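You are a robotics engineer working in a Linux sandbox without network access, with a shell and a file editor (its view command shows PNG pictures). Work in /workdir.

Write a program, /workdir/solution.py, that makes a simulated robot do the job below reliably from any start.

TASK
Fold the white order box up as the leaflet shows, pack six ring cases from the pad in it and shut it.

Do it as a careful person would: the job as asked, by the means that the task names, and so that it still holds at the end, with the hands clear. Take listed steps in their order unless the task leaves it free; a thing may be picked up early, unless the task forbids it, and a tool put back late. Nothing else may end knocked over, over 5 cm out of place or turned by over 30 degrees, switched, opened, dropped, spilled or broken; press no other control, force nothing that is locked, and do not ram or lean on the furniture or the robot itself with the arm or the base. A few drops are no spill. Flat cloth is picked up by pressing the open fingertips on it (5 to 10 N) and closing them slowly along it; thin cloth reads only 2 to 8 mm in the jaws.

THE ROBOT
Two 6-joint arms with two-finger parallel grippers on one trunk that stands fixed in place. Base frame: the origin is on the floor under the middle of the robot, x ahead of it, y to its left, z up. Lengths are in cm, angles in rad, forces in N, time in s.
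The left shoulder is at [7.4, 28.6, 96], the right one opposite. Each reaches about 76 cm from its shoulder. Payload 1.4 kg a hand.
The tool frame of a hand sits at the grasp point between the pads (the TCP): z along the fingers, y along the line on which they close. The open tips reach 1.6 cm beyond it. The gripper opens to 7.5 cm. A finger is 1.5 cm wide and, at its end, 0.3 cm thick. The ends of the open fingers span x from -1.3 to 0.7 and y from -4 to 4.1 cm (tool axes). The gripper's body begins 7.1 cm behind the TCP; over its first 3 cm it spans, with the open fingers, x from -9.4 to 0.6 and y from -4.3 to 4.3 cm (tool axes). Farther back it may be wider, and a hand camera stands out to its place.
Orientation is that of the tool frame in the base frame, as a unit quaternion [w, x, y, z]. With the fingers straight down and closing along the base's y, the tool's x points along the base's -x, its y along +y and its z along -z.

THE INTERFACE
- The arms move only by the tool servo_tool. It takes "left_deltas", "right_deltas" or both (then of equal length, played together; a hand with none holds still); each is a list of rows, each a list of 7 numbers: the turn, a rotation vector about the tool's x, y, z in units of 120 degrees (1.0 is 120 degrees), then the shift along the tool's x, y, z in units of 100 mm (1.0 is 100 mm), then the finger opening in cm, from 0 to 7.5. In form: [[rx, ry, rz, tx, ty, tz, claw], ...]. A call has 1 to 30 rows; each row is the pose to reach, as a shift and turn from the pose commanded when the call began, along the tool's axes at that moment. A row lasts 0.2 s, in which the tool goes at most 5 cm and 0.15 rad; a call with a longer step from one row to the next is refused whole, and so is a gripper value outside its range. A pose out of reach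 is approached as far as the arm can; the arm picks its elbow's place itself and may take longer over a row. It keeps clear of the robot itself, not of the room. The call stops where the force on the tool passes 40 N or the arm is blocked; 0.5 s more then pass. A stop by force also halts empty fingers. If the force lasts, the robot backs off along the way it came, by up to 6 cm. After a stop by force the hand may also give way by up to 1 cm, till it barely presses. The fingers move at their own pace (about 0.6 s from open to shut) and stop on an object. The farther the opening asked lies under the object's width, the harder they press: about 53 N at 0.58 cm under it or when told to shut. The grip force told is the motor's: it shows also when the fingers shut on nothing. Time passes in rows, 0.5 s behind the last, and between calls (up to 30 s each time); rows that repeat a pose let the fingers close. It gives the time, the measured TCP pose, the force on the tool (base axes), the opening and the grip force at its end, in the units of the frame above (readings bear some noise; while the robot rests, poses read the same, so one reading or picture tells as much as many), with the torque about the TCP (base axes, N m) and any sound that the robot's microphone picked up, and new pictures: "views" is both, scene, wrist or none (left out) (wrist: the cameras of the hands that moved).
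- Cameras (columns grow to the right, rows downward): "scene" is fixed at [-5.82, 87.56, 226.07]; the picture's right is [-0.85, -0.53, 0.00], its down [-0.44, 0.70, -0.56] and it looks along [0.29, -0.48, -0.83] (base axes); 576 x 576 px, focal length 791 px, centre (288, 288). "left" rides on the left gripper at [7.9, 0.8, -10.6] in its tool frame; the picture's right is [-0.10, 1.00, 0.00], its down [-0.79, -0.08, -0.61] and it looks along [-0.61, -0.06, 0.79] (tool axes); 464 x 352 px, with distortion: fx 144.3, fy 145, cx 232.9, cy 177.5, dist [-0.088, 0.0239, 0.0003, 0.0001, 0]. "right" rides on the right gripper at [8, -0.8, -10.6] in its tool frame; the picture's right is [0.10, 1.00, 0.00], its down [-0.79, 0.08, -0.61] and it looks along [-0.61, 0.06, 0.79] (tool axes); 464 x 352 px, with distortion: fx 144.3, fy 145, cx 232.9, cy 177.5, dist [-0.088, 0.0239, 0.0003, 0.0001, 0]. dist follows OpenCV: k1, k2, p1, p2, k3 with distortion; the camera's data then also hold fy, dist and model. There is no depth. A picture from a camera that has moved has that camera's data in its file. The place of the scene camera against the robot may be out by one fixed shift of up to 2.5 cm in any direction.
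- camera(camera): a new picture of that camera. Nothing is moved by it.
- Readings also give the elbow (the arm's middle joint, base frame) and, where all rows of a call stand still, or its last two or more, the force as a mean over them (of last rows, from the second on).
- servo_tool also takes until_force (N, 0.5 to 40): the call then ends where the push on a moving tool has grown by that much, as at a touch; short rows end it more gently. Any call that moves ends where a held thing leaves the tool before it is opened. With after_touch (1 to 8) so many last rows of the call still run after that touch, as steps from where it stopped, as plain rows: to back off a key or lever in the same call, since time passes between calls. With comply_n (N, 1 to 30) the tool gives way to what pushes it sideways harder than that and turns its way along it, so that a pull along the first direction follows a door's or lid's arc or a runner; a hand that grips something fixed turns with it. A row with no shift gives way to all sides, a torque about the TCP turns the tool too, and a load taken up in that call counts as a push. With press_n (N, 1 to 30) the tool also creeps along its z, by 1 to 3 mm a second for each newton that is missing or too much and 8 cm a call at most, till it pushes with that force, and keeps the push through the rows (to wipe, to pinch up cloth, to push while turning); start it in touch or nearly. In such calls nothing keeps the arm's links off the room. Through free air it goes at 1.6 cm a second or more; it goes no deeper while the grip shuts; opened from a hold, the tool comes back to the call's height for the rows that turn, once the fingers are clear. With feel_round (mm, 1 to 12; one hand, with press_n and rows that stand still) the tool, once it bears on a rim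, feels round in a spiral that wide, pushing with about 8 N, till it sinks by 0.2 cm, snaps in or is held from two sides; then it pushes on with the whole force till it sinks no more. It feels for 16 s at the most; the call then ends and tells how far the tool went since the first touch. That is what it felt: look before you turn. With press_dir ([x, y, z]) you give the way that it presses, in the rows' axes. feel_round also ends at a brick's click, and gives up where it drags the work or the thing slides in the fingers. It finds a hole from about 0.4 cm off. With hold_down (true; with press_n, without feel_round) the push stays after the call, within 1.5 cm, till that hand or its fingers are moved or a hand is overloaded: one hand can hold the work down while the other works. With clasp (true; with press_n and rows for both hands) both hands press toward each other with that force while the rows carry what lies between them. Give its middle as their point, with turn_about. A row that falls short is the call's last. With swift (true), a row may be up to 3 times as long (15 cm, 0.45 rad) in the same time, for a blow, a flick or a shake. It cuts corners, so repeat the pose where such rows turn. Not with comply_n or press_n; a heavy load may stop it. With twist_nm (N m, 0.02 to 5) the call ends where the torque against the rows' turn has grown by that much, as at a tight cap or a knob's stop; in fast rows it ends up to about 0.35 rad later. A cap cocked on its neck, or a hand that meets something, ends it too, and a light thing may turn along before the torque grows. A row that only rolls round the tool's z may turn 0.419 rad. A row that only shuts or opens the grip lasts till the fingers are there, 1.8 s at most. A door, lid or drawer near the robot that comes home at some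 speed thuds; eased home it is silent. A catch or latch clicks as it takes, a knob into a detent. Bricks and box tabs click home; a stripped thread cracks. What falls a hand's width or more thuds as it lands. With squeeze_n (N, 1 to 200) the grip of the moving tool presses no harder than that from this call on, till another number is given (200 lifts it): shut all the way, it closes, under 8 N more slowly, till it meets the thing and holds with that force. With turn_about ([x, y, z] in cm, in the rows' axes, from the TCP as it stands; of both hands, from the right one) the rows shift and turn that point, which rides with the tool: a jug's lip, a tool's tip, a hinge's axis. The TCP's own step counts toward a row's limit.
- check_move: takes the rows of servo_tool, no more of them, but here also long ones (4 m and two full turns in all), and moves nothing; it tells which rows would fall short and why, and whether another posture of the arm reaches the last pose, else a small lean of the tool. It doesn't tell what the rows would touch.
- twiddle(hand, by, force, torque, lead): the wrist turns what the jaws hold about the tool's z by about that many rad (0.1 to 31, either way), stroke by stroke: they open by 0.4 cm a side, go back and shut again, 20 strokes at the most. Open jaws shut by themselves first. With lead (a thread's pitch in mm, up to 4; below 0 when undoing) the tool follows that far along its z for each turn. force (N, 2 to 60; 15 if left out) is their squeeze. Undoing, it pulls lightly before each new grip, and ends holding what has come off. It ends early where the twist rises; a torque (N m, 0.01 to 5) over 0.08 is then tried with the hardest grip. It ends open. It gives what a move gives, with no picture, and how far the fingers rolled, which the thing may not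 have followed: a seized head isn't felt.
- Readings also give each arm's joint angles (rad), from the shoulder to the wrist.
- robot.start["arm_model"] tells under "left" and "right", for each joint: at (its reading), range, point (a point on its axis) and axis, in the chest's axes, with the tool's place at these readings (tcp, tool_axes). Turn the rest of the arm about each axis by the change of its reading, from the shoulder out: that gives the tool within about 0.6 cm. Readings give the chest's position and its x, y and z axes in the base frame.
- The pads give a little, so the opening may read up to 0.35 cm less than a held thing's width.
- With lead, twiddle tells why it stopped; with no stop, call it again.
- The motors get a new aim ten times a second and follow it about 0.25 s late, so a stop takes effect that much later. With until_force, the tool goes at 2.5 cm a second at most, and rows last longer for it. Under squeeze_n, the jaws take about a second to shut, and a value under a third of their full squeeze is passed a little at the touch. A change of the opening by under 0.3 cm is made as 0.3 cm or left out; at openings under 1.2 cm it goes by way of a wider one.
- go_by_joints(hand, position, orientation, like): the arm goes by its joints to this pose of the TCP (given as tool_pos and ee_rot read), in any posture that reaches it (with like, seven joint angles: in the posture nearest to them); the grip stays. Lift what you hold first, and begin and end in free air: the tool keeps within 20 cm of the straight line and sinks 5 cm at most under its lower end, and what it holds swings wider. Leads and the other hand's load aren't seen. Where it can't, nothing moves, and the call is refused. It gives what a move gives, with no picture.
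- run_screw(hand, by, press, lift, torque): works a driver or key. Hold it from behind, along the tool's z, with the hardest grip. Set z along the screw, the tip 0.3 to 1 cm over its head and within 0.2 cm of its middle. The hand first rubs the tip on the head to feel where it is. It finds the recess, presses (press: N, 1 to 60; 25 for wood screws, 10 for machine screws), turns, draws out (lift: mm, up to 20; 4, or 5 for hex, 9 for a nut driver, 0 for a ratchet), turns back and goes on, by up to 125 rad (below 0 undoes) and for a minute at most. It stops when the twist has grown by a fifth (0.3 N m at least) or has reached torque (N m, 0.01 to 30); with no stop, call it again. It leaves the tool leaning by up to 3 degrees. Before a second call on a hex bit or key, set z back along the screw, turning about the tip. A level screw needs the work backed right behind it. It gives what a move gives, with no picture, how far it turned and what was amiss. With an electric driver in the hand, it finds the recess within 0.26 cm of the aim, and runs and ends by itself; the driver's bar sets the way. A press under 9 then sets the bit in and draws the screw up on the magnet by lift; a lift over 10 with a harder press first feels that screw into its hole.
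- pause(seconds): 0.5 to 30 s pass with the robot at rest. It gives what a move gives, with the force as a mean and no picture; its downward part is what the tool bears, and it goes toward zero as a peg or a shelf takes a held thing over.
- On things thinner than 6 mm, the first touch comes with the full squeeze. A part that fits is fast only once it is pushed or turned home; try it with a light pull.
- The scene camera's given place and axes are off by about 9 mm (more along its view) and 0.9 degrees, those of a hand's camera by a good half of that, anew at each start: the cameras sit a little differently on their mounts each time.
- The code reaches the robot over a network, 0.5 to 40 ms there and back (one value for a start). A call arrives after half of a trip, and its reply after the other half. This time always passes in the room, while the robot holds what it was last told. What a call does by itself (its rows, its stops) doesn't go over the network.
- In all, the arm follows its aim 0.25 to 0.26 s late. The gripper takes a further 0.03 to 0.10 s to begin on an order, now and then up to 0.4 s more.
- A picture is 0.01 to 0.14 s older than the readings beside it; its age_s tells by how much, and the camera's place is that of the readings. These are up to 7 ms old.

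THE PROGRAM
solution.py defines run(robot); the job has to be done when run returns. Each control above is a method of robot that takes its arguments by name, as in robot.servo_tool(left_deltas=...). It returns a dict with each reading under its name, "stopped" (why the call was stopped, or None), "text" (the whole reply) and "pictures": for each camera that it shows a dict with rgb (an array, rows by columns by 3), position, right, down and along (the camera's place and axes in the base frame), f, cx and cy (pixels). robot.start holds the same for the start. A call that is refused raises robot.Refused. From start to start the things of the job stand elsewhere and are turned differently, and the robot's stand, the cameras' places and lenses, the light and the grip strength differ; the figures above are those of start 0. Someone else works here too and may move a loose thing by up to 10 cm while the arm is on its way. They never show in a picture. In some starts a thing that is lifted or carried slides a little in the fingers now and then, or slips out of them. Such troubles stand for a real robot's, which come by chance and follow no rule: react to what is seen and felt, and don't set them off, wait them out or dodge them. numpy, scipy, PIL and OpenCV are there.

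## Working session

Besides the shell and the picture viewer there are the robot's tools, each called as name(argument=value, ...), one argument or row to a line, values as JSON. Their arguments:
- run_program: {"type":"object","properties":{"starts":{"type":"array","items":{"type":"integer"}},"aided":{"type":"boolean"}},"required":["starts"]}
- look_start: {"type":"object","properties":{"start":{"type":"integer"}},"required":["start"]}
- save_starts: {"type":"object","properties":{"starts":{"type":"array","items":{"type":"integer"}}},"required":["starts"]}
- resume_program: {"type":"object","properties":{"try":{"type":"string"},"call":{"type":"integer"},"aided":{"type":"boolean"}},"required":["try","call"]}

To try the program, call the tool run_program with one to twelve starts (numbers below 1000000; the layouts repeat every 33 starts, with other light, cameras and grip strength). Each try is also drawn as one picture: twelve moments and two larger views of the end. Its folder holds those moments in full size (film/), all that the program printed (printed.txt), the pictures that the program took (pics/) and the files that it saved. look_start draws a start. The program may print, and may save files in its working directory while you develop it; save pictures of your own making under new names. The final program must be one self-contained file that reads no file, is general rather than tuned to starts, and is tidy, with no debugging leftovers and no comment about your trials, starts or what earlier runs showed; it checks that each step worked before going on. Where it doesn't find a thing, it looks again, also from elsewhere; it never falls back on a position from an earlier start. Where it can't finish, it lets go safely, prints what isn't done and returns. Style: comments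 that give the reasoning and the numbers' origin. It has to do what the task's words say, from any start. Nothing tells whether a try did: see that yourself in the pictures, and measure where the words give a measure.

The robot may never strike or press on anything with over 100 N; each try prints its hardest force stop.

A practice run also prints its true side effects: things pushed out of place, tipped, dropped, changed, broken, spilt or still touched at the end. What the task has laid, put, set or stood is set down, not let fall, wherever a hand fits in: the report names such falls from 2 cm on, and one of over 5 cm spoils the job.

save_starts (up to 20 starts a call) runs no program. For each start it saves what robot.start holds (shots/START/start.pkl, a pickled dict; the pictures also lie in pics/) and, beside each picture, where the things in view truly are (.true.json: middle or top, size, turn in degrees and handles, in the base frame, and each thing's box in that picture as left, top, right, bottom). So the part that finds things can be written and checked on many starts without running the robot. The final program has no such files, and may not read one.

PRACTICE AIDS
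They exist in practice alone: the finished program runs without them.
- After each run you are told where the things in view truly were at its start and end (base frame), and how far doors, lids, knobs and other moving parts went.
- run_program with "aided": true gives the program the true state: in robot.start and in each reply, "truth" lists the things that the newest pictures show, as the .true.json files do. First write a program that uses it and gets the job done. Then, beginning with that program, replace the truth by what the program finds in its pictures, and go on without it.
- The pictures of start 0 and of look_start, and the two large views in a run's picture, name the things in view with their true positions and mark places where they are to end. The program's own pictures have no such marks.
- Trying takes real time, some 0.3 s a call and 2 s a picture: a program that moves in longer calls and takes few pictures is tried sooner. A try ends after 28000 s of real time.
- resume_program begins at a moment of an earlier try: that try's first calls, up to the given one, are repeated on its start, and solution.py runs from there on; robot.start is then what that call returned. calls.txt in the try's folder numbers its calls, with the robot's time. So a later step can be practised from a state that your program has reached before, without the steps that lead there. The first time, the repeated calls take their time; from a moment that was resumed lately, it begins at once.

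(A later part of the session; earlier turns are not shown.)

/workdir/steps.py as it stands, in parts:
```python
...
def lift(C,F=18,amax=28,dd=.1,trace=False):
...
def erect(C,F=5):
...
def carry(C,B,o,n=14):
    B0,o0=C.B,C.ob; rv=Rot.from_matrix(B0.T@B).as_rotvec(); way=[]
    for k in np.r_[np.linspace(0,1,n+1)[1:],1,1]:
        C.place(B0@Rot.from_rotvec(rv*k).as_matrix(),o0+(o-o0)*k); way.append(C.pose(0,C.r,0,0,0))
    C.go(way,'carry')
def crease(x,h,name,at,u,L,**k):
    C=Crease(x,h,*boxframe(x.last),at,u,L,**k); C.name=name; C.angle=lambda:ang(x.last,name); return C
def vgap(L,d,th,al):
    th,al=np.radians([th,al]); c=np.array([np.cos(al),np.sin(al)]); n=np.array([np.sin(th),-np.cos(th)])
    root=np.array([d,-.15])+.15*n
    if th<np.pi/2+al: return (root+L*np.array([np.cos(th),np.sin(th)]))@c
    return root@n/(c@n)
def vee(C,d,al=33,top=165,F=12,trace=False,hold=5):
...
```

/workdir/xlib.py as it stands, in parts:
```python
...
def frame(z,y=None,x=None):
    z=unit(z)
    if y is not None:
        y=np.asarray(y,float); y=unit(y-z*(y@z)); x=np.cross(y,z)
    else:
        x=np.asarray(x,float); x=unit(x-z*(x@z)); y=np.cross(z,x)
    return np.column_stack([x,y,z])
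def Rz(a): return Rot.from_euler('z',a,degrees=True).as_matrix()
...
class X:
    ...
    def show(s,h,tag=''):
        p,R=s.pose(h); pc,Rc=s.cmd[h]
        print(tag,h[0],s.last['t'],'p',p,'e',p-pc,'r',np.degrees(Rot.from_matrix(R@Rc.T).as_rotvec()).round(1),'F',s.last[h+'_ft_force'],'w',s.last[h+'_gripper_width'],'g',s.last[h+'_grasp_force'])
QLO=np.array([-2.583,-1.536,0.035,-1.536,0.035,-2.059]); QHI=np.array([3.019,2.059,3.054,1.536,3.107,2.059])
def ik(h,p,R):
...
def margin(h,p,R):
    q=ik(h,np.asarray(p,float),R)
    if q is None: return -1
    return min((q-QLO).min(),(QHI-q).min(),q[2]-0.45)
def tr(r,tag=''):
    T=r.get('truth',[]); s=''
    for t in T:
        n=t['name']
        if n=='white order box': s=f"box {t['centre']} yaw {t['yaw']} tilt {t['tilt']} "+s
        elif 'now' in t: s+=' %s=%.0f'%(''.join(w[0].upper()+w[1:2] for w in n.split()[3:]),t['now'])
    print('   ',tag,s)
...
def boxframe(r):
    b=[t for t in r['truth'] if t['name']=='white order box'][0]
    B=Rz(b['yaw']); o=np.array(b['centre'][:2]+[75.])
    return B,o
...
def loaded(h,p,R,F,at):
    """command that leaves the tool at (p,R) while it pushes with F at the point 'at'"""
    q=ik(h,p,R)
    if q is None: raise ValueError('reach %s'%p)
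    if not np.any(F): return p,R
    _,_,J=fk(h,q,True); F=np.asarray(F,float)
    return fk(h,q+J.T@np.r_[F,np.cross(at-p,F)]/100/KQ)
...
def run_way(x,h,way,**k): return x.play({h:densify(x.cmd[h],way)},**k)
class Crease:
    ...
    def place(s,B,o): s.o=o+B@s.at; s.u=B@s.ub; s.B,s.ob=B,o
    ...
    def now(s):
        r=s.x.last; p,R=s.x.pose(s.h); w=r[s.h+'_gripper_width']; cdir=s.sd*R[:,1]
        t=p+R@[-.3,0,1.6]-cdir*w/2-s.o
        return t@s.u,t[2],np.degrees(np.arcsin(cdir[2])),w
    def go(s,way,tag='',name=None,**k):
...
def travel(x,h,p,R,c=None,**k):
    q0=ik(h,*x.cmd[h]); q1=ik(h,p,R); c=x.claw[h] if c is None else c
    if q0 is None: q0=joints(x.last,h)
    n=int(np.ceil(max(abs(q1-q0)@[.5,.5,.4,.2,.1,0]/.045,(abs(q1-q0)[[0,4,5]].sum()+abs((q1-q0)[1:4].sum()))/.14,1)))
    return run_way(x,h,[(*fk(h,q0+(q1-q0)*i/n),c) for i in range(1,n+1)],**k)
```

```bash
cd /workdir && cat > exp10.py <<'E'
S=lambda a:np.sin(np.radians(a)); K=lambda a:np.cos(np.radians(a))
def run(robot):
    x=X(robot); h='left'
    C=crease(x,h,'left lid wing',(-9.76,22),(-1,0),4.14,sd=1); P=C.pose
    erect(C); r=C.r; print(r)
    C.place(*boxframe(x.last)); carry(C,C.B,C.ob+[-7,0,0],6); C.place(*boxframe(x.last))
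    C.go([P(-r*S(b),r*K(b),b,0,0,F=3) for b in(7,14,21,28,34,40,40,40,40,40)],'tilt')
    tip=lambda th,al,w,F=3.5:P(r*K(th)+.15*S(th),.15+r*S(th)-.15*K(th),al,w,-1,F=F)
    C.go([tip(130,40,0,8)]*2,'load')
    for w in(.6,1.3,2,2.7):
        C.go([tip(130,40,w,8)]*2,'open')
    for th,al in((138,34),(146,26),(154,18),(162,10),(168,4)):
        C.go([tip(th-4,al+4,2.7,6),tip(th,al,2.7,6)],'down')
    C.go([tip(168,4,2.7,6)]*3,'hold',views='both')
    C.go([tip(th,0,2.7,0) for th in(150,135,120)]+[P(1,6,0,2.7,-1),P(1,8,0,7.5,-1)],'up')
    x.last=robot.pause(seconds=2); tr(x.last)
    vee(C,4.6,trace=True)
    x.last=robot.pause(seconds=2); tr(x.last)
E
cat xlib.py steps.py exp10.py > solution.py
```

```text
(no output)
```

resume_program(
  try="runs/024_start7",
  call=16,
  aided=true,
)

```text
start 7: the program ran to its end; ended at 70 s after 27 calls; force stops 0; side effects: none; picture: runs/029_start7/film.png
truly, at the start (base frame, cm): white order box middle [41.9, 16.0, 75.1], turned -8.0 degrees; ring case middle [40.6, -24.7, 76.9], turned 99.0 degrees; white order box inside top [41.9, 16.2, 75.3], turned -8.0 degrees; ring case middle [48.9, -23.0, 76.9], turned 107.0 degrees; ring case middle [57.2, -21.2, 76.9], turned 105.0 degrees; ring case middle [55.5, -13.4, 76.9], turned 98.0 degrees; ring case middle [38.9, -16.9, 76.9], turned 106.0 degrees; ring case middle [47.2, -15.1, 76.9], turned 103.0 degrees; white order box left front ear middle [27.9, 7.2, 75.1], turned to -0.0 degrees (shut 90.0, open 0.0); white order box left side middle [29.4, 17.8, 75.1], turned to 0.0 degrees (shut 90.0, open 0.0); white order box front wall middle [40.4, 5.5, 75.1], turned to -0.0 degrees (shut 90.0, open 0.0); white order box wall top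 middle [40.0, 2.7, 75.1], turned to 0.0 degrees (shut 90.0, open 0.0); white order box inner wall middle [39.6, 0.0, 75.1], turned to 0.0 degrees (shut 90.0, open 0.0); white order box left back ear middle [30.9, 28.3, 75.1], turned to 0.0 degrees (shut 90.0, open 0.0); white order box back wall middle [43.4, 26.5, 75.1], turned to -0.0 degrees (shut 90.0, open 0.0); white order box right front ear middle [52.8, 3.6, 75.1], turned to -0.0 degrees (shut 90.0, open 0.0)
truly, at the end (base frame, cm): white order box middle [41.7, 17.4, 75.2], turned 1.0 degrees; ring case middle [40.6, -24.7, 76.9], turned 99.0 degrees; white order box inside top [41.7, 17.6, 75.3], turned 1.0 degrees; ring case middle [48.9, -23.0, 76.9], turned 107.0 degrees; ring case middle [57.2, -21.2, 76.9], turned 105.0 degrees; ring case middle [55.5, -13.4, 76.9], turned 98.0 degrees; ring case middle [38.9, -16.9, 76.9], turned 106.0 degrees; ring case middle [47.2, -15.1, 76.9], turned 103.0 degrees; white order box left lid wing middle [31.7, 38.3, 77.0], turned to 94.3 degrees (shut 90.0, open 0.0); white order box lid middle [41.3, 38.1, 75.1], turned to 0.0 degrees (shut 90.0, open 0.0); white order box left back ear middle [29.5, 27.8, 76.8], turned to 0.9 degrees (shut 90.0, open 0.0); white order box lid flap middle [41.1, 47.8, 75.2], turned to 0.5 degrees (shut 90.0, open 0.0); white order box back wall middle [41.5, 28.0, 75.2], turned to -0.0 degrees (shut 90.0, open 0.0); white order box left side middle [29.7, 17.2, 76.8], turned to 42.0 degrees (shut 90.0, open 0.0); white order box right lid wing middle [52.9, 38.7, 75.2], turned to 0.8 degrees (shut 90.0, open 0.0); white order box right back ear middle [54.1, 28.2, 75.2], turned to 0.2 degrees (shut 90.0, open 0.0)
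truly, parts that move: white order box left front ear turns from 90 (shut) to 0 (open) degrees: -0 at the start, -0 to -0 on the way, -0 at the end; white order box left side turns from 90 (shut) to 0 (open) degrees: 0 at the start, 0 to 42.3 on the way, 42 at the end; white order box front wall turns from 90 (shut) to 0 (open) degrees: -0 at the start, -0 to -0 on the way, -0 at the end; white order box wall top turns from 90 (shut) to 0 (open) degrees: 0 at the start, 0 to 0 on the way, 0 at the end; white order box inner wall turns from 90 (shut) to 0 (open) degrees: 0 at the start, 0 to 0 on the way, 0 at the end; white order box left back ear turns from 90 (shut) to 0 (open) degrees: 0 at the start, 0 to 0.9 on the way, 0.9 at the end; white order box back wall turns from 90 (shut) to 0 (open) degrees: -0 at the start, -0.3 to -0 on the way, -0 at the end; white order box right front ear turns from 90 (shut) to 0 (open) degrees: -0 at the start, -0 to -0 on the way, -0 at the end
erect t 37.1 u 0.09 z 3.62 al -1.1 w 0.22 Fz 0.9 g 52.4 ang 88.0 moved [1.  0.4]
3.166511651755277
carry t 39.2 u 0.53 z 3.45 al -2.8 w 0.20 Fz 0.9 g 52.3 ang 87.1 moved [2.9 0.7]
tilt t 41.8 u -1.65 z 2.42 al 39.0 w 0.20 Fz 1.6 g 52.6 ang 129.6 moved [0.7 0.3]
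load t 42.7 u -1.89 z 2.22 al 38.7 w 0.20 Fz 5.0 g 52.5 ang 130.3 moved [0.6 0.3]
open t 43.6 u -2.13 z 1.59 al 38.6 w 0.62 Fz 4.2 g 1.5 ang 135.1 moved [0.7 0.3]
open t 44.5 u -2.81 z 1.02 al 38.3 w 1.37 Fz 4.2 g 1.8 ang 137.6 moved [0.7 0.3]
open t 45.5 u -3.42 z 0.45 al 38.3 w 1.99 Fz 3.8 g 1.3 ang 142.4 moved [0.7 0.3]
open t 46.4 u -3.87 z 0.14 al 38.6 w 2.72 Fz 5.6 g 0.7 ang 136.1 moved [0.7 0.3]
down t 47.3 u -3.99 z 0.36 al 34.4 w 2.74 Fz 3.6 g 1.8 ang 136.0 moved [0.7 0.3]
down t 48.2 u -4.39 z 0.56 al 26.5 w 2.74 Fz 3.4 g 1.4 ang 139.6 moved [0.7 0.3]
down t 49.2 u -4.89 z 0.57 al 17.8 w 2.72 Fz 3.4 g 1.0 ang 150.9 moved [0.7 0.3]
down t 50.1 u -5.28 z 0.42 al 10.2 w 2.72 Fz 4.7 g 0.6 ang 163.8 moved [0.7 0.3]
down t 51.0 u -5.41 z 0.48 al 3.9 w 2.72 Fz 3.0 g 0.6 ang 169.8 moved [0.7 0.3]
hold t 52.1 u -5.38 z 0.47 al 3.9 w 2.69 Fz 4.2 g 0.1 ang 169.8 moved [0.7 0.3]
up t 54.2 u -5.19 z 7.87 al -0.3 w 7.50 Fz -0.4 g 0.0 ang 94.3 moved [1.  0.1]
     box [41.8, 17.4, 75.2] yaw 1.0 tilt 0  LeLiWi=94 Li=0 LeBaEa=1 LiFl=0 BaWa=-0 RiLiWi=1 LeSi=42 RiBaEa=0
down t 58.6 u -4.20 z 0.19 al 0.2 w 7.50 Fz 12.4 g 0.1 ang 94.3 moved [0. 0.]
vee t 59.8 u -4.31 z 0.02 al 32.9 w 5.32 Fz 9.4 g 0.1 ang 103.8 moved [-0.2  0. ]
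vee t 60.7 u -4.15 z 0.00 al 33.3 w 4.00 Fz 10.1 g 0.0 ang 120.6 moved [-0.2  0. ]
vee t 61.6 u -3.96 z -0.01 al 34.0 w 3.11 Fz 9.0 g 0.0 ang 133.8 moved [-0.2  0. ]
vee t 62.5 u -3.78 z -0.02 al 34.5 w 2.16 Fz 10.0 g 0.1 ang 149.4 moved [-0.2  0.1]
vee t 63.5 u -3.73 z -0.02 al 34.4 w 1.62 Fz 8.8 g 0.0 ang 156.9 moved [-0.2  0.1]
vee t 64.4 u -3.73 z -0.02 al 34.4 w 1.62 Fz 8.3 g 0.1 ang 156.9 moved [-0.2  0.1]
vee t 65.1 u -3.73 z -0.02 al 34.4 w 1.62 Fz 9.4 g 0.0 ang 156.9 moved [-0.2  0.1]
open t 67.6 u -3.51 z 6.79 al 0.0 w 7.50 Fz -1.6 g 0.1 ang 94.3 moved [-0.1  0. ]
     box [41.7, 17.4, 75.2] yaw 1.0 tilt 0  LeLiWi=94 Li=0 LeBaEa=1 LiFl=0 BaWa=-0 LeSi=42 RiLiWi=1 RiBaEa=0
```

```bash
cd /workdir
cat >> steps.py <<'E'
S=lambda a:np.sin(np.radians(a)); K=lambda a:np.cos(np.radians(a))
def press_over(C,top=160,al=38):
    P=C.pose; r=C.r; C.place(*boxframe(C.x.last))
    tip=lambda th,al,w,F:P(r*K(th)+.15*S(th),.15+r*S(th)-.15*K(th),al,w,-1,F=F)
    way=[P(-r*S(b),r*K(b),b,0,0,F=3) for b in np.linspace(0,al,6)[1:]]+[tip(90+al,al,0,8)]*3
    C.go(way,'tilt')
    way=[tip(90+al,al,w,8) for w in(.6,.6,1.3,1.3,2,2,2.7,2.7)]
    way+=[tip(90+al+(top-90-al)*k,al+(4-al)*k,2.7,6) for k in np.linspace(0,1,9)[1:]]+[tip(top,4,2.7,6)]*5
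    C.go(way,'over')
    C.go([tip(th,0,2.7,0) for th in(145,130,115)]+[P(0,r+1,0,2.7,-1),P(.5,8,0,2.7,-1)],'up')
def fold(x,h,name,at,u,L,top=160,to=None):
    C=crease(x,h,name,at,u,L); print(name,C.sd)
    travel(x,h,*C.pose(-1.8,10,0,7.5),views='both')
    for i in range(3):
        lift(C,dd=.1-.2*i)
        if erect(C): break
        C.go([C.pose(2,4,0,7.5,0)]*2,'fail')
    if to:
        C.place(*boxframe(x.last)); carry(C,*to)
    press_over(C,top)
def ear(x,h,sx,sy,top=150):
    name=('left','right')[sx>0]+(' front ear',' back ear')[sy>0]
    B,o=boxframe(x.last); L=6.18 if sy<0 else 5.53; r=3.8; H=np.array([sx*10.15,sy*7.82,0]); best=-9
    def pose(th,z,w,sd,F=0):
        e=np.array([-sx*S(th),sy*K(th),0]); R=frame([0,0,-1],x=B@e*sd); tip=o+B@(H+r*e)+[0,0,z]; p=tip-R@[-.3,0,1.6]
        return (*(loaded(h,p,R,[0,0,-F],tip) if F else (p,R)),w)
    def score(sd):
        q=[ik(h,*pose(t,3,0,sd)[:2]) for t in range(0,top+1,10)]
        return -1 if any(v is None for v in q) else min(min((v-QLO).min(),(QHI-v).min()) for v in q)
    sd=max((1,-1),key=score); print(name,sd,score(sd))
    travel(x,h,*pose(0,9,4,sd),views='both')
    B,o=boxframe(x.last)
    r_=run_way(x,h,[pose(0,z,4,sd) for z in(7,5,3.5,2.8,2.8)]+[pose(0,2.8,w,sd) for w in(2.5,1.2,0,0,0)]); x.show(h,'clamp'); tr(r_)
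    r_=run_way(x,h,[pose(t,2.8,0,sd,3) for t in list(np.linspace(0,top,20))+[top]*5]); x.show(h,'roll'); tr(r_)
    r_=run_way(x,h,[pose(t,2.8,0,sd) for t in np.linspace(top,90,9)]+[pose(90,2.8,2,sd)]*2+[pose(90,z,2,sd) for z in(5,9)]); tr(r_)
E
cat > exp11.py <<'E'
def run(robot):
    x=X(robot); h='left'
    fold(x,h,'left side',(-10.15,0),(-1,0),4.93,158,(Rz(-10),np.array([38.5,14,75])))
    fold(x,h,'right side',(10.15,0),(1,0),4.93,158)
    for sx,sy in((1,-1),(-1,-1),(-1,1),(1,1)): ear(x,h,sx,sy)
    x.last=robot.camera(camera='scene'); tr(x.last)
E
cat xlib.py steps.py exp11.py > solution.py
```

```text
(no output)
```

run_program(
  starts=[11],
  aided=true,
)

```text
start 11: the program crashed; ended at 53 s after 22 calls; force stops 0; side effects: none; picture: runs/030_start11/film.png
truly, at the start (base frame, cm): white order box middle [46.7, 11.7, 75.1], turned 11.0 degrees; ring case middle [47.0, -24.7, 76.9], turned -17.0 degrees; white order box inside top [46.6, 11.8, 75.3], turned 11.0 degrees; ring case middle [44.4, -32.8, 76.9], turned -22.0 degrees; ring case middle [49.6, -16.6, 76.9], turned -14.0 degrees; ring case middle [42.0, -14.2, 76.9], turned -21.0 degrees; ring case middle [36.8, -30.4, 76.9], turned -15.0 degrees; ring case middle [39.4, -22.3, 76.9], turned -13.0 degrees; white order box left front ear middle [36.4, -1.3, 75.1], turned to -0.0 degrees (shut 90.0, open 0.0); white order box left side middle [34.3, 9.2, 75.1], turned to 0.0 degrees (shut 90.0, open 0.0); white order box left back ear middle [32.2, 19.6, 75.1], turned to 0.0 degrees (shut 90.0, open 0.0); white order box front wall middle [48.7, 1.3, 75.1], turned to -0.0 degrees (shut 90.0, open 0.0); white order box wall top middle [49.3, -1.5, 75.1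], turned to 0.0 degrees (shut 90.0, open 0.0); white order box inner wall middle [49.8, -4.2, 75.1], turned to 0.0 degrees (shut 90.0, open 0.0); pad middle [43.2, -23.5, 75.3], turned -18.0 degrees; white order box back wall middle [44.6, 22.1, 75.1], turned to -0.0 degrees (shut 90.0, open 0.0)
truly, at the end (base frame, cm): white order box middle [45.2, 13.7, 75.2], turned -5.0 degrees; ring case middle [47.0, -24.7, 76.9], turned -17.0 degrees; white order box inside top [45.2, 13.9, 75.3], turned -5.0 degrees; ring case middle [44.4, -32.8, 76.9], turned -22.0 degrees; ring case middle [49.6, -16.6, 76.9], turned -14.0 degrees; ring case middle [42.0, -14.2, 76.9], turned -21.0 degrees; ring case middle [36.8, -30.4, 76.9], turned -15.0 degrees; ring case middle [39.4, -22.3, 76.9], turned -13.0 degrees; white order box left side middle [34.2, 14.7, 77.4], turned to 68.4 degrees (shut 90.0, open 0.0); white order box left back ear middle [35.1, 25.2, 77.4], turned to -0.2 degrees (shut 90.0, open 0.0); white order box left front ear middle [33.2, 4.0, 77.4], turned to -0.2 degrees (shut 90.0, open 0.0); white order box back wall middle [46.2, 24.3, 75.2], turned to -0.0 degrees (shut 90.0, open 0.0); white order box front wall middle [44.2, 3.1, 75.2], turned to 0.0 degrees (shut 90.0, open 0.0); white order box left lid wing middle [35.6, 35.7, 75.2], turned to 0.1 degrees (shut 90.0, open 0.0); white order box wall top middle [44.0, 0.3, 75.2], turned to -0.0 degrees (shut 90.0, open 0.0); white order box inner wall middle [43.7, -2.4, 75.2], turned to 0.0 degrees (shut 90.0, open 0.0)
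truly, parts that move: white order box left front ear turns from 90 (shut) to 0 (open) degrees: -0 at the start, -0.2 to 0.9 on the way, -0.2 at the end; white order box left side turns from 90 (shut) to 0 (open) degrees: 0 at the start, 0 to 129 on the way, 68.4 at the end; white order box left back ear turns from 90 (shut) to 0 (open) degrees: 0 at the start, -0.2 to 0.9 on the way, -0.2 at the end; white order box front wall turns from 90 (shut) to 0 (open) degrees: -0 at the start, -0 to 0.3 on the way, 0 at the end; white order box wall top turns from 90 (shut) to 0 (open) degrees: 0 at the start, 0 to 0 on the way, -0 at the end; white order box inner wall turns from 90 (shut) to 0 (open) degrees: 0 at the start, 0 to 0 on the way, 0 at the end; white order box back wall turns from 90 (shut) to 0 (open) degrees: -0 at the start, -0 to 0.1 on the way, -0 at the end; white order box left lid wing turns from 90 (shut) to 0 (open) degrees: 0 at the start, 0 to 0.1 on the way, 0.1 at the end
left side -1
close t 5.7 u 0.05 z 0.20 al -2.9 w 5.15 Fz 17.9 g 3.2 ang 0.1 moved [-0.4 -0.2]
pivot t 8.0 u -0.16 z 0.18 al 27.0 w 5.00 Fz 18.2 g 0.2 ang 0.6 moved [-0.4 -0.2]
open t 9.6 u -0.14 z 1.33 al 0.5 w 7.49 Fz -1.4 g 0.1 ang 0.6 moved [-0.4 -0.2]
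erect t 15.2 u 0.19 z 4.85 al 0.2 w 0.00 Fz 0.1 g 42.3 ang -0.0 moved [0.2 0.1]
fail t 16.1 u -1.54 z 3.74 al 0.4 w 7.49 Fz 0.1 g 0.0 ang -0.0 moved [0.2 0.1]
close t 18.7 u 0.44 z 0.21 al -2.9 w 4.90 Fz 20.1 g 2.8 ang 0.4 moved [-0.4 -0.1]
pivot t 21.0 u 0.18 z 0.19 al 26.7 w 4.79 Fz 17.9 g 0.1 ang 0.4 moved [-0.4 -0.1]
open t 22.5 u 0.31 z 1.14 al 0.8 w 7.45 Fz -0.2 g 0.0 ang 0.4 moved [-0.4 -0.1]
erect t 28.2 u 0.41 z 5.05 al 0.2 w 0.00 Fz 1.1 g 42.5 ang -0.0 moved [0.2 0. ]
fail t 29.1 u -1.46 z 3.83 al 0.4 w 7.49 Fz 0.0 g 0.1 ang -0.0 moved [0.2 0. ]
close t 31.6 u 0.36 z 0.21 al -2.9 w 4.86 Fz 18.6 g 10.2 ang 0.0 moved [-0.5 -0.1]
pivot t 34.0 u 0.10 z 0.17 al 26.8 w 4.75 Fz 17.5 g 3.8 ang 30.6 moved [-0.5 -0.1]
open t 35.5 u -0.00 z 1.39 al 0.8 w 7.49 Fz -1.8 g 0.1 ang 9.8 moved [-0.5 -0.1]
erect t 41.2 u 0.43 z 4.43 al -1.7 w 0.22 Fz 1.4 g 55.0 ang 84.6 moved [1.1 0.3]
carry t 44.9 u 0.46 z 4.39 al -2.9 w 0.22 Fz 2.1 g 54.8 ang 85.1 moved [ 1.9 -0.1]
tilt t 47.0 u -2.60 z 3.22 al 37.8 w 0.18 Fz 7.2 g 55.2 ang 129.0 moved [0. 0.]
over t 51.7 u -0.94 z 0.42 al 5.5 w 2.70 Fz -0.6 g 0.3 ang 76.0 moved [ 4.8 -0.2]
up t 53.3 u 2.84 z 7.63 al 0.6 w 2.70 Fz -1.3 g 0.1 ang 68.4 moved [ 4.8 -0.2]
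right side -1
Traceback (most recent call last):
  File "solution.py", line 268, in run
    fold(x,h,'right side',(10.15,0),(1,0),4.93,158)
    ~~~~^^^^^^^^^^^^^^^^^^^^^^^^^^^^^^^^^^^^^^^^^^^
  File "solution.py", line 242, in fold
    travel(x,h,*C.pose(-1.8,10,0,7.5),views='both')
    ~~~~~~^^^^^^^^^^^^^^^^^^^^^^^^^^^^^^^^^^^^^^^^^
  File "solution.py", line 163, in travel
    n=int(np.ceil(max(abs(q1-q0)@[.5,.5,.4,.2,.1,0]/.045,(abs(q1-q0)[[0,4,5]].sum()+abs((q1-q0)[1:4].sum()))/.14,1)))
                          ~~^~~
TypeError: unsupported operand type(s) for -: 'NoneType' and 'float'
```

```bash
cd /workdir && cat > exp12.py <<'E'
def run(robot):
    x=X(robot); h='left'
    C=crease(x,h,'left side',(-10.15,0),(-1,0),4.93,sd=-1); P=C.pose; L=C.L
    for a0,F in((-7,18),(-5,18),(-3,18),(-1,18),(-3,8)):
        C.place(*boxframe(x.last)); um=L/2; print('a0',a0,F)
        C.go([P(um,1.5,a0,7.5,0)]*2+[P(um,.8,a0,7.5,0),P(um,.2,a0,7.5,0)]+[P(um,.15,a0,7.5,0,F=f*F) for f in(.35,.7,1,1)],'down')
        for w in(L+.9,L+.3,L-.1,L-.5,L-.9):
            C.go([P(um,.15,a0,w,0,F=F)],'close')
        C.go([P(um,.15,a0,7.5,0,F=F/2),P(um,1.5,a0,7.5,0)],'')
E
cat xlib.py steps.py exp12.py > solution.py
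```

```text
(no output)
```

resume_program(
  try="runs/030_start11",
  call=1,
  aided=true,
)

```text
start 11: the program ran to its end; ended at 46 s after 35 calls; force stops 1, the hardest at 40 N; side effects: none; picture: runs/031_start11/film.png
truly, at the start (base frame, cm): white order box middle [46.7, 11.7, 75.1], turned 11.0 degrees; ring case middle [47.0, -24.7, 76.9], turned -17.0 degrees; white order box inside top [46.6, 11.8, 75.3], turned 11.0 degrees; ring case middle [44.4, -32.8, 76.9], turned -22.0 degrees; ring case middle [49.6, -16.6, 76.9], turned -14.0 degrees; ring case middle [42.0, -14.2, 76.9], turned -21.0 degrees; ring case middle [36.8, -30.4, 76.9], turned -15.0 degrees; ring case middle [39.4, -22.3, 76.9], turned -13.0 degrees; white order box left front ear middle [36.4, -1.3, 75.1], turned to -0.0 degrees (shut 90.0, open 0.0); white order box left side middle [34.3, 9.2, 75.1], turned to 0.0 degrees (shut 90.0, open 0.0); white order box left back ear middle [32.2, 19.6, 75.1], turned to 0.0 degrees (shut 90.0, open 0.0); white order box front wall middle [48.7, 1.3, 75.1], turned to -0.0 degrees (shut 90.0, open 0.0); white order box wall top middle [49.3, -1.5, 75.1], turned to 0.0 degrees (shut 90.0, open 0.0); white order box inner wall middle [49.8, -4.2, 75.1], turned to 0.0 degrees (shut 90.0, open 0.0); pad middle [43.2, -23.5, 75.3], turned -18.0 degrees; white order box back wall middle [44.6, 22.1, 75.1], turned to -0.0 degrees (shut 90.0, open 0.0)
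truly, at the end (base frame, cm): white order box middle [48.9, 12.5, 75.2], turned 12.0 degrees; ring case middle [47.0, -24.7, 76.9], turned -17.0 degrees; white order box inside top [48.8, 12.7, 75.3], turned 12.0 degrees; ring case middle [44.4, -32.8, 76.9], turned -22.0 degrees; ring case middle [49.6, -16.6, 76.9], turned -14.0 degrees; ring case middle [42.0, -14.2, 76.9], turned -21.0 degrees; ring case middle [36.8, -30.4, 76.9], turned -15.0 degrees; ring case middle [39.4, -22.3, 76.9], turned -13.0 degrees; white order box left side middle [36.5, 9.8, 75.2], turned to 0.0 degrees (shut 90.0, open 0.0); white order box left back ear middle [34.3, 20.1, 75.2], turned to 0.9 degrees (shut 90.0, open 0.0); white order box left front ear middle [38.9, -0.7, 75.2], turned to 0.5 degrees (shut 90.0, open 0.0); white order box back wall middle [46.6, 22.9, 75.2], turned to -0.0 degrees (shut 90.0, open 0.0); white order box front wall middle [51.2, 2.2, 75.2], turned to 0.2 degrees (shut 90.0, open 0.0); white order box wall top middle [51.8, -0.6, 75.2], turned to -0.0 degrees (shut 90.0, open 0.0); white order box left lid wing middle [33.0, 30.6, 75.2], turned to 0.1 degrees (shut 90.0, open 0.0); white order box inner wall middle [52.4, -3.2, 75.2], turned to -0.0 degrees (shut 90.0, open 0.0)
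truly, parts that move: white order box left front ear turns from 90 (shut) to 0 (open) degrees: -0 at the start, -0 to 0.7 on the way, 0.5 at the end; white order box left side turns from 90 (shut) to 0 (open) degrees: 0 at the start, 0 to 2 on the way, 0 at the end; white order box left back ear turns from 90 (shut) to 0 (open) degrees: 0 at the start, 0 to 0.9 on the way, 0.9 at the end; white order box front wall turns from 90 (shut) to 0 (open) degrees: -0 at the start, -0 to 0.8 on the way, 0.2 at the end; white order box wall top turns from 90 (shut) to 0 (open) degrees: 0 at the start, 0 to 0.1 on the way, -0 at the end; white order box inner wall turns from 90 (shut) to 0 (open) degrees: 0 at the start, 0 to 0.1 on the way, -0 at the end; white order box back wall turns from 90 (shut) to 0 (open) degrees: -0 at the start, -0 to 0.2 on the way, -0 at the end; white order box left lid wing turns from 90 (shut) to 0 (open) degrees: 0 at the start, 0 to 0.1 on the way, 0.1 at the end
3 Fz 22.7 g 0.1 ang 0.0 moved [0. 0.]
close t 7.1 u 0.86 z 0.21 al -3.0 w 5.26 Fz 21.0 g 0.1 ang 0.0 moved [-0.1  0. ]
close t 8.1 u 0.90 z 0.19 al -3.0 w 4.93 Fz 20.6 g 5.0 ang 0.0 moved [-0.2 -0.1]
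close t 9.0 u 0.99 z 0.19 al -3.3 w 4.46 Fz 21.5 g 2.0 ang 0.0 moved [-0.3 -0.1]
close t 9.9 u 1.03 z 0.20 al -3.5 w 4.14 Fz 21.5 g 5.0 ang -0.0 moved [-0.4 -0.1]
a0 -5 18
down t 12.9 u -0.82 z 0.38 al -3.4 w 7.42 Fz 20.3 g 0.2 ang 0.0 moved [0. 0.]
close t 13.9 u -0.02 z 0.20 al -2.5 w 5.87 Fz 19.7 g 3.1 ang 0.2 moved [-0.3  0. ]
close t 14.6 u 0.04 z 0.21 al -2.8 w 5.22 Fz 19.6 g 2.7 ang 0.2 moved [-0.5 -0.1]
close t 15.7 u 0.20 z 0.19 al -2.6 w 5.00 Fz 20.6 g 9.9 ang 0.3 moved [-0.5 -0.1]
STOP stopped in row 1 (left hand): the force on the tool passed its limit at 40 N (the readings are from after the stop); the commanded pose is now the measured one []
close t 16.5 u 0.62 z 0.46 al -2.9 w 4.43 Fz 0.0 g 0.0 ang 1.4 moved [-0.4 -0.1]
close t 17.7 u 1.04 z 0.19 al -2.9 w 4.10 Fz 18.4 g 5.0 ang 0.0 moved [-0.3 -0.1]
a0 -3 18
down t 20.8 u -1.03 z 0.22 al -2.1 w 7.49 Fz 20.3 g 0.1 ang 0.0 moved [0. 0.]
close t 21.7 u -0.77 z 0.19 al -2.4 w 6.05 Fz 19.1 g 9.5 ang 0.0 moved [-0.4 -0.1]
close t 22.4 u -0.35 z 0.18 al -2.3 w 5.47 Fz 19.9 g 12.1 ang 0.6 moved [-0.3 -0.1]
close t 23.1 u 0.20 z 0.17 al -2.8 w 5.00 Fz 19.9 g 7.9 ang 0.8 moved [-0.1  0. ]
close t 24.0 u 0.57 z 0.17 al -2.7 w 4.54 Fz 19.9 g 5.3 ang 1.5 moved [0. 0.]
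close t 24.9 u 0.89 z 0.19 al -2.5 w 4.25 Fz 19.2 g 12.8 ang 2.0 moved [0.1 0. ]
a0 -1 18
down t 28.1 u -1.17 z 0.16 al -0.9 w 7.49 Fz 20.3 g 0.1 ang 0.0 moved [0. 0.]
close t 29.0 u -0.78 z 0.14 al -1.9 w 5.94 Fz 18.0 g 9.6 ang 0.4 moved [0. 0.]
close t 29.9 u -0.20 z 0.17 al -1.9 w 5.36 Fz 18.8 g 5.6 ang 0.8 moved [0.2 0. ]
close t 30.9 u -0.00 z 0.17 al -1.7 w 5.08 Fz 19.5 g 12.3 ang 1.2 moved [0.2 0. ]
close t 31.8 u 0.53 z 0.13 al -1.3 w 4.61 Fz 18.2 g 7.1 ang 1.5 moved [0.4 0.1]
close t 37.3 u 0.57 z 0.14 al -1.4 w 4.54 Fz 19.9 g 27.3 ang 1.6 moved [0.4 0.1]
a0 -3 8
down t 40.4 u -1.31 z 0.34 al -2.5 w 7.49 Fz 9.9 g 0.1 ang 0.2 moved [0. 0.]
close t 41.3 u -0.84 z 0.29 al -2.6 w 5.90 Fz 9.7 g 7.3 ang 0.1 moved [-0.3 -0.1]
close t 42.1 u -0.31 z 0.28 al -2.6 w 5.33 Fz 10.4 g 4.9 ang 0.3 moved [-0.1 -0.1]
close t 42.8 u 0.20 z 0.30 al -2.5 w 4.90 Fz 8.3 g 4.8 ang 0.1 moved [0.1 0. ]
close t 43.7 u 0.54 z 0.30 al -2.3 w 4.50 Fz 9.0 g 5.2 ang 0.6 moved [0.2 0. ]
close t 44.6 u 0.91 z 0.29 al -2.2 w 4.14 Fz 9.1 g 7.5 ang 0.6 moved [0.3 0.1]
```

```bash
cd /workdir
cat >> steps.py <<'E'
def lift(C,F=16,amax=28,a0=-3,bias=.5):
    x=C.x; P=C.pose; h=C.h; L=C.L
    C.place(*boxframe(x.last)); th=np.radians(C.angle())
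    w=L*np.cos(th)+.15; um=L*np.cos(th)-w/2-bias
    C.go([P(um,1.5,a0,7.5,0)]*2+[P(um,.8,a0,7.5,0),P(um,.2,a0,7.5,0)]+[P(um,.15,a0,7.5,0,F=f*F) for f in(.35,.7,1)]+[P(um,.15,a0,w+.35,0,F=F)]*2,'close')
    u,z,al,w0=C.now()
    A=list(np.arange(0,amax,7))+[amax]
    C.go([P(u,.3+.3*S(a),a,w,F=F) for a in A+[amax]*4],'pivot')
    u,_,_,w=C.now()
    C.go([P(u,.4,amax,w+1,F=F/2),P(u,.4,amax-7,7.5,F=F/2),P(u,.4,amax/2,7.5,F=5),P(u,1.5,0,7.5)],'open')
def overbend(C,top=170,al=40,av=30,F=13):
    P=C.pose; r=C.r; L=C.L; h=C.h; C.place(*boxframe(C.x.last))
    lean=lambda b:P(-r*S(b),r*K(b),b,0,0,F=4*S(b)/S(40))
    while margin(h,*lean(al)[:2])<.03: al-=2
    C.go([lean(b) for b in list(np.linspace(0,al,6)[1:])+[al]*4],'tilt')
    d=min(L+.2,5.)
    way=[lean(b) for b in np.linspace(al,0,6)[1:]]+[P(.5,r,0,3,0),P(0,r-.5,0,5,0),P(3.75-d,r-1,0,7.5,0)]
    way+=[P(-d,1.5,0,7.5),P(-d,.9,0,7.5),P(-d,.3,0,7.5)]+[P(-d,.3,0,7.5,F=f*F) for f in(.5,1)]
    C.go(way,'down'); way=[]
    for th in np.r_[np.arange(72,top,7),[top]*5]:
        a=av*np.clip((th-72)/(112-72),0,1); way.append(P(-d,.3,a,vgap(L,d,th,a),F=F))
    C.go(way,'vee')
    C.go([P(-d,.3,av,w,F=F) for w in(3,4.5,6)]+[P(-d,.3,av*.7,7,F=F/2),P(-d,.5,av*.4,7.5,F=F/4),P(-d,1.5,av/8,7.5),P(-d+1,4,0,7.5),P(-d+1,8,0,7.5)],'open')
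def fold(x,h,name,at,u,L,top=170,to=None):
    C=crease(x,h,name,at,u,L); print(name,C.sd)
    travel(x,h,*C.pose(-1.8,10,0,7.5),views='both')
    for i in range(3):
        lift(C)
        if erect(C): break
        C.go([C.pose(2,4,0,7.5,0)]*2,'fail')
    if to:
        C.place(*boxframe(x.last)); carry(C,*to)
    overbend(C,top)
E
sed -i 's/4.93,158/4.93,170/' exp11.py; cat xlib.py steps.py exp11.py > solution.py
```

```text
(no output)
```

run_program(
  starts=[11],
  aided=true,
)

```text
start 11: the program crashed; ended at 46 s after 20 calls; force stops 0; side effects: none; picture: runs/032_start11/film.png
truly, at the start (base frame, cm): white order box middle [46.7, 11.7, 75.1], turned 11.0 degrees; ring case middle [47.0, -24.7, 76.9], turned -17.0 degrees; white order box inside top [46.6, 11.8, 75.3], turned 11.0 degrees; ring case middle [44.4, -32.8, 76.9], turned -22.0 degrees; ring case middle [49.6, -16.6, 76.9], turned -14.0 degrees; ring case middle [42.0, -14.2, 76.9], turned -21.0 degrees; ring case middle [36.8, -30.4, 76.9], turned -15.0 degrees; ring case middle [39.4, -22.3, 76.9], turned -13.0 degrees; white order box left front ear middle [36.4, -1.3, 75.1], turned to -0.0 degrees (shut 90.0, open 0.0); white order box left side middle [34.3, 9.2, 75.1], turned to 0.0 degrees (shut 90.0, open 0.0); white order box left back ear middle [32.2, 19.6, 75.1], turned to 0.0 degrees (shut 90.0, open 0.0); white order box front wall middle [48.7, 1.3, 75.1], turned to -0.0 degrees (shut 90.0, open 0.0); white order box wall top middle [49.3, -1.5, 75.1], turned to 0.0 degrees (shut 90.0, open 0.0); white order box inner wall middle [49.8, -4.2, 75.1], turned to 0.0 degrees (shut 90.0, open 0.0); pad middle [43.2, -23.5, 75.3], turned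 -18.0 degrees; white order box back wall middle [44.6, 22.1, 75.1], turned to -0.0 degrees (shut 90.0, open 0.0)
truly, at the end (base frame, cm): white order box middle [47.3, 11.7, 75.2], turned 10.0 degrees; ring case middle [47.0, -24.7, 76.9], turned -17.0 degrees; white order box inside top [47.3, 11.9, 75.3], turned 10.0 degrees; ring case middle [44.4, -32.8, 76.9], turned -22.0 degrees; ring case middle [49.6, -16.6, 76.9], turned -14.0 degrees; ring case middle [42.0, -14.2, 76.9], turned -21.0 degrees; ring case middle [36.8, -30.4, 76.9], turned -15.0 degrees; ring case middle [39.4, -22.3, 76.9], turned -13.0 degrees; white order box left back ear middle [33.1, 19.8, 75.2], turned to 0.9 degrees (shut 90.0, open 0.0); white order box left side middle [34.9, 9.4, 75.1], turned to -0.0 degrees (shut 90.0, open 0.0); white order box left lid wing middle [32.2, 30.3, 75.2], turned to 0.2 degrees (shut 90.0, open 0.0); white order box back wall middle [45.4, 22.1, 75.2], turned to 0.0 degrees (shut 90.0, open 0.0); white order box left front ear middle [36.8, -1.1, 75.2], turned to 0.5 degrees (shut 90.0, open 0.0); white order box lid middle [43.6, 32.1, 75.2], turned to -0.0 degrees (shut 90.0, open 0.0); white order box front wall middle [49.2, 1.2, 75.2], turned to 0.4 degrees (shut 90.0, open 0.0); white order box wall top middle [49.7, -1.5, 75.2], turned to -0.0 degrees (shut 90.0, open 0.0)
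truly, parts that move: white order box left front ear turns from 90 (shut) to 0 (open) degrees: -0 at the start, -0 to 0.7 on the way, 0.5 at the end; white order box left side turns from 90 (shut) to 0 (open) degrees: 0 at the start, 0 to 1.6 on the way, -0 at the end; white order box left back ear turns from 90 (shut) to 0 (open) degrees: 0 at the start, 0 to 1 on the way, 0.9 at the end; white order box front wall turns from 90 (shut) to 0 (open) degrees: -0 at the start, -0 to 0.9 on the way, 0.4 at the end; white order box wall top turns from 90 (shut) to 0 (open) degrees: 0 at the start, 0 to 0 on the way, -0 at the end; white order box inner wall turns from 90 (shut) to 0 (open) degrees: 0 at the start, -0.1 to 0 on the way, -0.1 at the end; white order box back wall turns from 90 (shut) to 0 (open) degrees: -0 at the start, -0 to 0.5 on the way, 0 at the end; white order box left lid wing turns from 90 (shut) to 0 (open) degrees: 0 at the start, 0 to 0.2 on the way, 0.2 at the end
left side -1
close t 5.7 u -0.32 z 0.20 al -2.3 w 5.51 Fz 15.2 g 7.5 ang 0.9 moved [0.2 0. ]
pivot t 8.1 u -0.31 z 0.20 al 27.5 w 5.08 Fz 15.8 g 0.2 ang 0.1 moved [0.2 0. ]
open t 9.6 u -0.29 z 1.33 al 0.6 w 7.49 Fz -1.1 g 0.1 ang 0.1 moved [0.2 0. ]
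erect t 15.2 u 0.21 z 4.87 al 0.5 w 0.00 Fz -0.1 g 42.3 ang -0.0 moved [0.1 0. ]
fail t 16.1 u -1.77 z 3.81 al 0.2 w 7.49 Fz 0.1 g 0.0 ang -0.0 moved [0.1 0. ]
close t 18.7 u -0.53 z 0.22 al -2.5 w 5.69 Fz 17.3 g 11.6 ang 1.3 moved [0. 0.]
pivot t 21.0 u -0.25 z 0.21 al 27.6 w 5.00 Fz 15.9 g 0.1 ang 0.1 moved [0.1 0. ]
open t 22.5 u -0.20 z 1.35 al 0.4 w 7.49 Fz -1.1 g 0.0 ang 0.1 moved [0.1 0. ]
erect t 28.2 u 0.24 z 5.09 al 0.2 w 0.00 Fz -0.8 g 42.0 ang -0.0 moved [0. 0.]
fail t 29.1 u -1.61 z 3.82 al 0.5 w 7.49 Fz -1.2 g 0.1 ang -0.0 moved [0. 0.]
close t 31.6 u -0.46 z 0.19 al -2.1 w 5.51 Fz 16.0 g 7.6 ang 1.6 moved [0. 0.]
pivot t 34.0 u -0.29 z 0.21 al 27.7 w 5.04 Fz 15.0 g 0.1 ang 0.1 moved [0.1 0. ]
open t 35.5 u -0.37 z 1.38 al 0.4 w 7.45 Fz -1.3 g 0.0 ang 0.1 moved [0.1 0. ]
erect t 41.1 u 0.25 z 4.82 al 0.2 w 0.00 Fz -0.3 g 41.8 ang -0.0 moved [0.1 0. ]
fail t 42.0 u -1.57 z 3.73 al 0.5 w 7.49 Fz -0.6 g 0.0 ang -0.0 moved [0.1 0. ]
carry t 45.8 u 7.67 z 4.92 al 0.4 w 0.00 Fz -0.6 g 42.4 ang -0.0 moved [ 8.8 -2.3]
Traceback (most recent call last):
  File "solution.py", line 300, in run
    fold(x,h,'left side',(-10.15,0),(-1,0),4.93,170,(Rz(-10),np.array([38.5,14,75])))
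    ~~~~^^^^^^^^^^^^^^^^^^^^^^^^^^^^^^^^^^^^^^^^^^^^^^^^^^^^^^^^^^^^^^^^^^^^^^^^^^^^^
  File "solution.py", line 297, in fold
    overbend(C,top)
    ~~~~~~~~^^^^^^^
  File "solution.py", line 278, in overbend
    while margin(h,*lean(al)[:2])<.03: al-=2
                    ~~~~^^^^
  File "solution.py", line 277, in <lambda>
    lean=lambda b:P(-r*S(b),r*K(b),b,0,0,F=4*S(b)/S(40))
                  ~^^^^^^^^^^^^^^^^^^^^^^^^^^^^^^^^^^^^^
  File "solution.py", line 145, in pose
    if F: p,R=loaded(s.h,p,R,-F*ez,mid-cdir*on*(w/2+.15))
              ~~~~~~^^^^^^^^^^^^^^^^^^^^^^^^^^^^^^^^^^^^^
  File "solution.py", line 117, in loaded
    if q is None: raise ValueError('reach %s'%p)
                  ^^^^^^^^^^^^^^^^^^^^^^^^^^^^^^
ValueError: reach [41.38 10.96 80.  ]
```

```bash
cd /workdir && cat > exp12.py <<'E'
def run(robot):
    x=X(robot); h='left'
    C=crease(x,h,'left side',(-10.15,0),(-1,0),4.93,sd=-1); P=C.pose; L=C.L; F=16
    for a0,w0,w1,slow,bias in((-3,.5,.5,1,.5),(-3,.5,.15,1,.5),(-3,.15,.15,1,.5),(-3,.15,.15,0,.5),(-3,.5,.5,0,.5),(-5,.15,.15,1,1),(-5,.15,.15,0,1),(-5,.5,.15,0,1),(-7,.15,.15,0,1.5),(-1,.15,.15,0,.5)):
        C.place(*boxframe(x.last)); um=L/2-bias; print('--',a0,w0,w1,slow,bias)
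        C.go([P(um,1.5,a0,7.5,0)]*2+[P(um,.8,a0,7.5,0),P(um,.2,a0,7.5,0)]+[P(um,.15,a0,7.5,0,F=f*F) for f in(.35,.7,1)]+[P(um,.15,a0,L+w0,0,F=F)]*2,'close')
        u,z,al,_=C.now()
        if slow:
            for a in(-1,1,4): C.go([P(u,.3,a,L+w1,F=F)],'piv')
        else: C.go([P(u,.3,a,L+w1,F=F) for a in(0,5)],'piv')
        C.go([P(u,.3,0,7.5,F=F/2),P(u,.3,0,7.5,F=F/2),P(u,1.5,0,7.5)],'')
        C.go([P(4,1.5,0,3,0),P(4,.6,0,3,0),P(4,.3,0,3,0,F=8),P(4,.3,0,3,0,F=8),P(4,1.5,0,7.5,0)],'')
E
cat xlib.py steps.py exp12.py > solution.py
```

```text
(no output)
```

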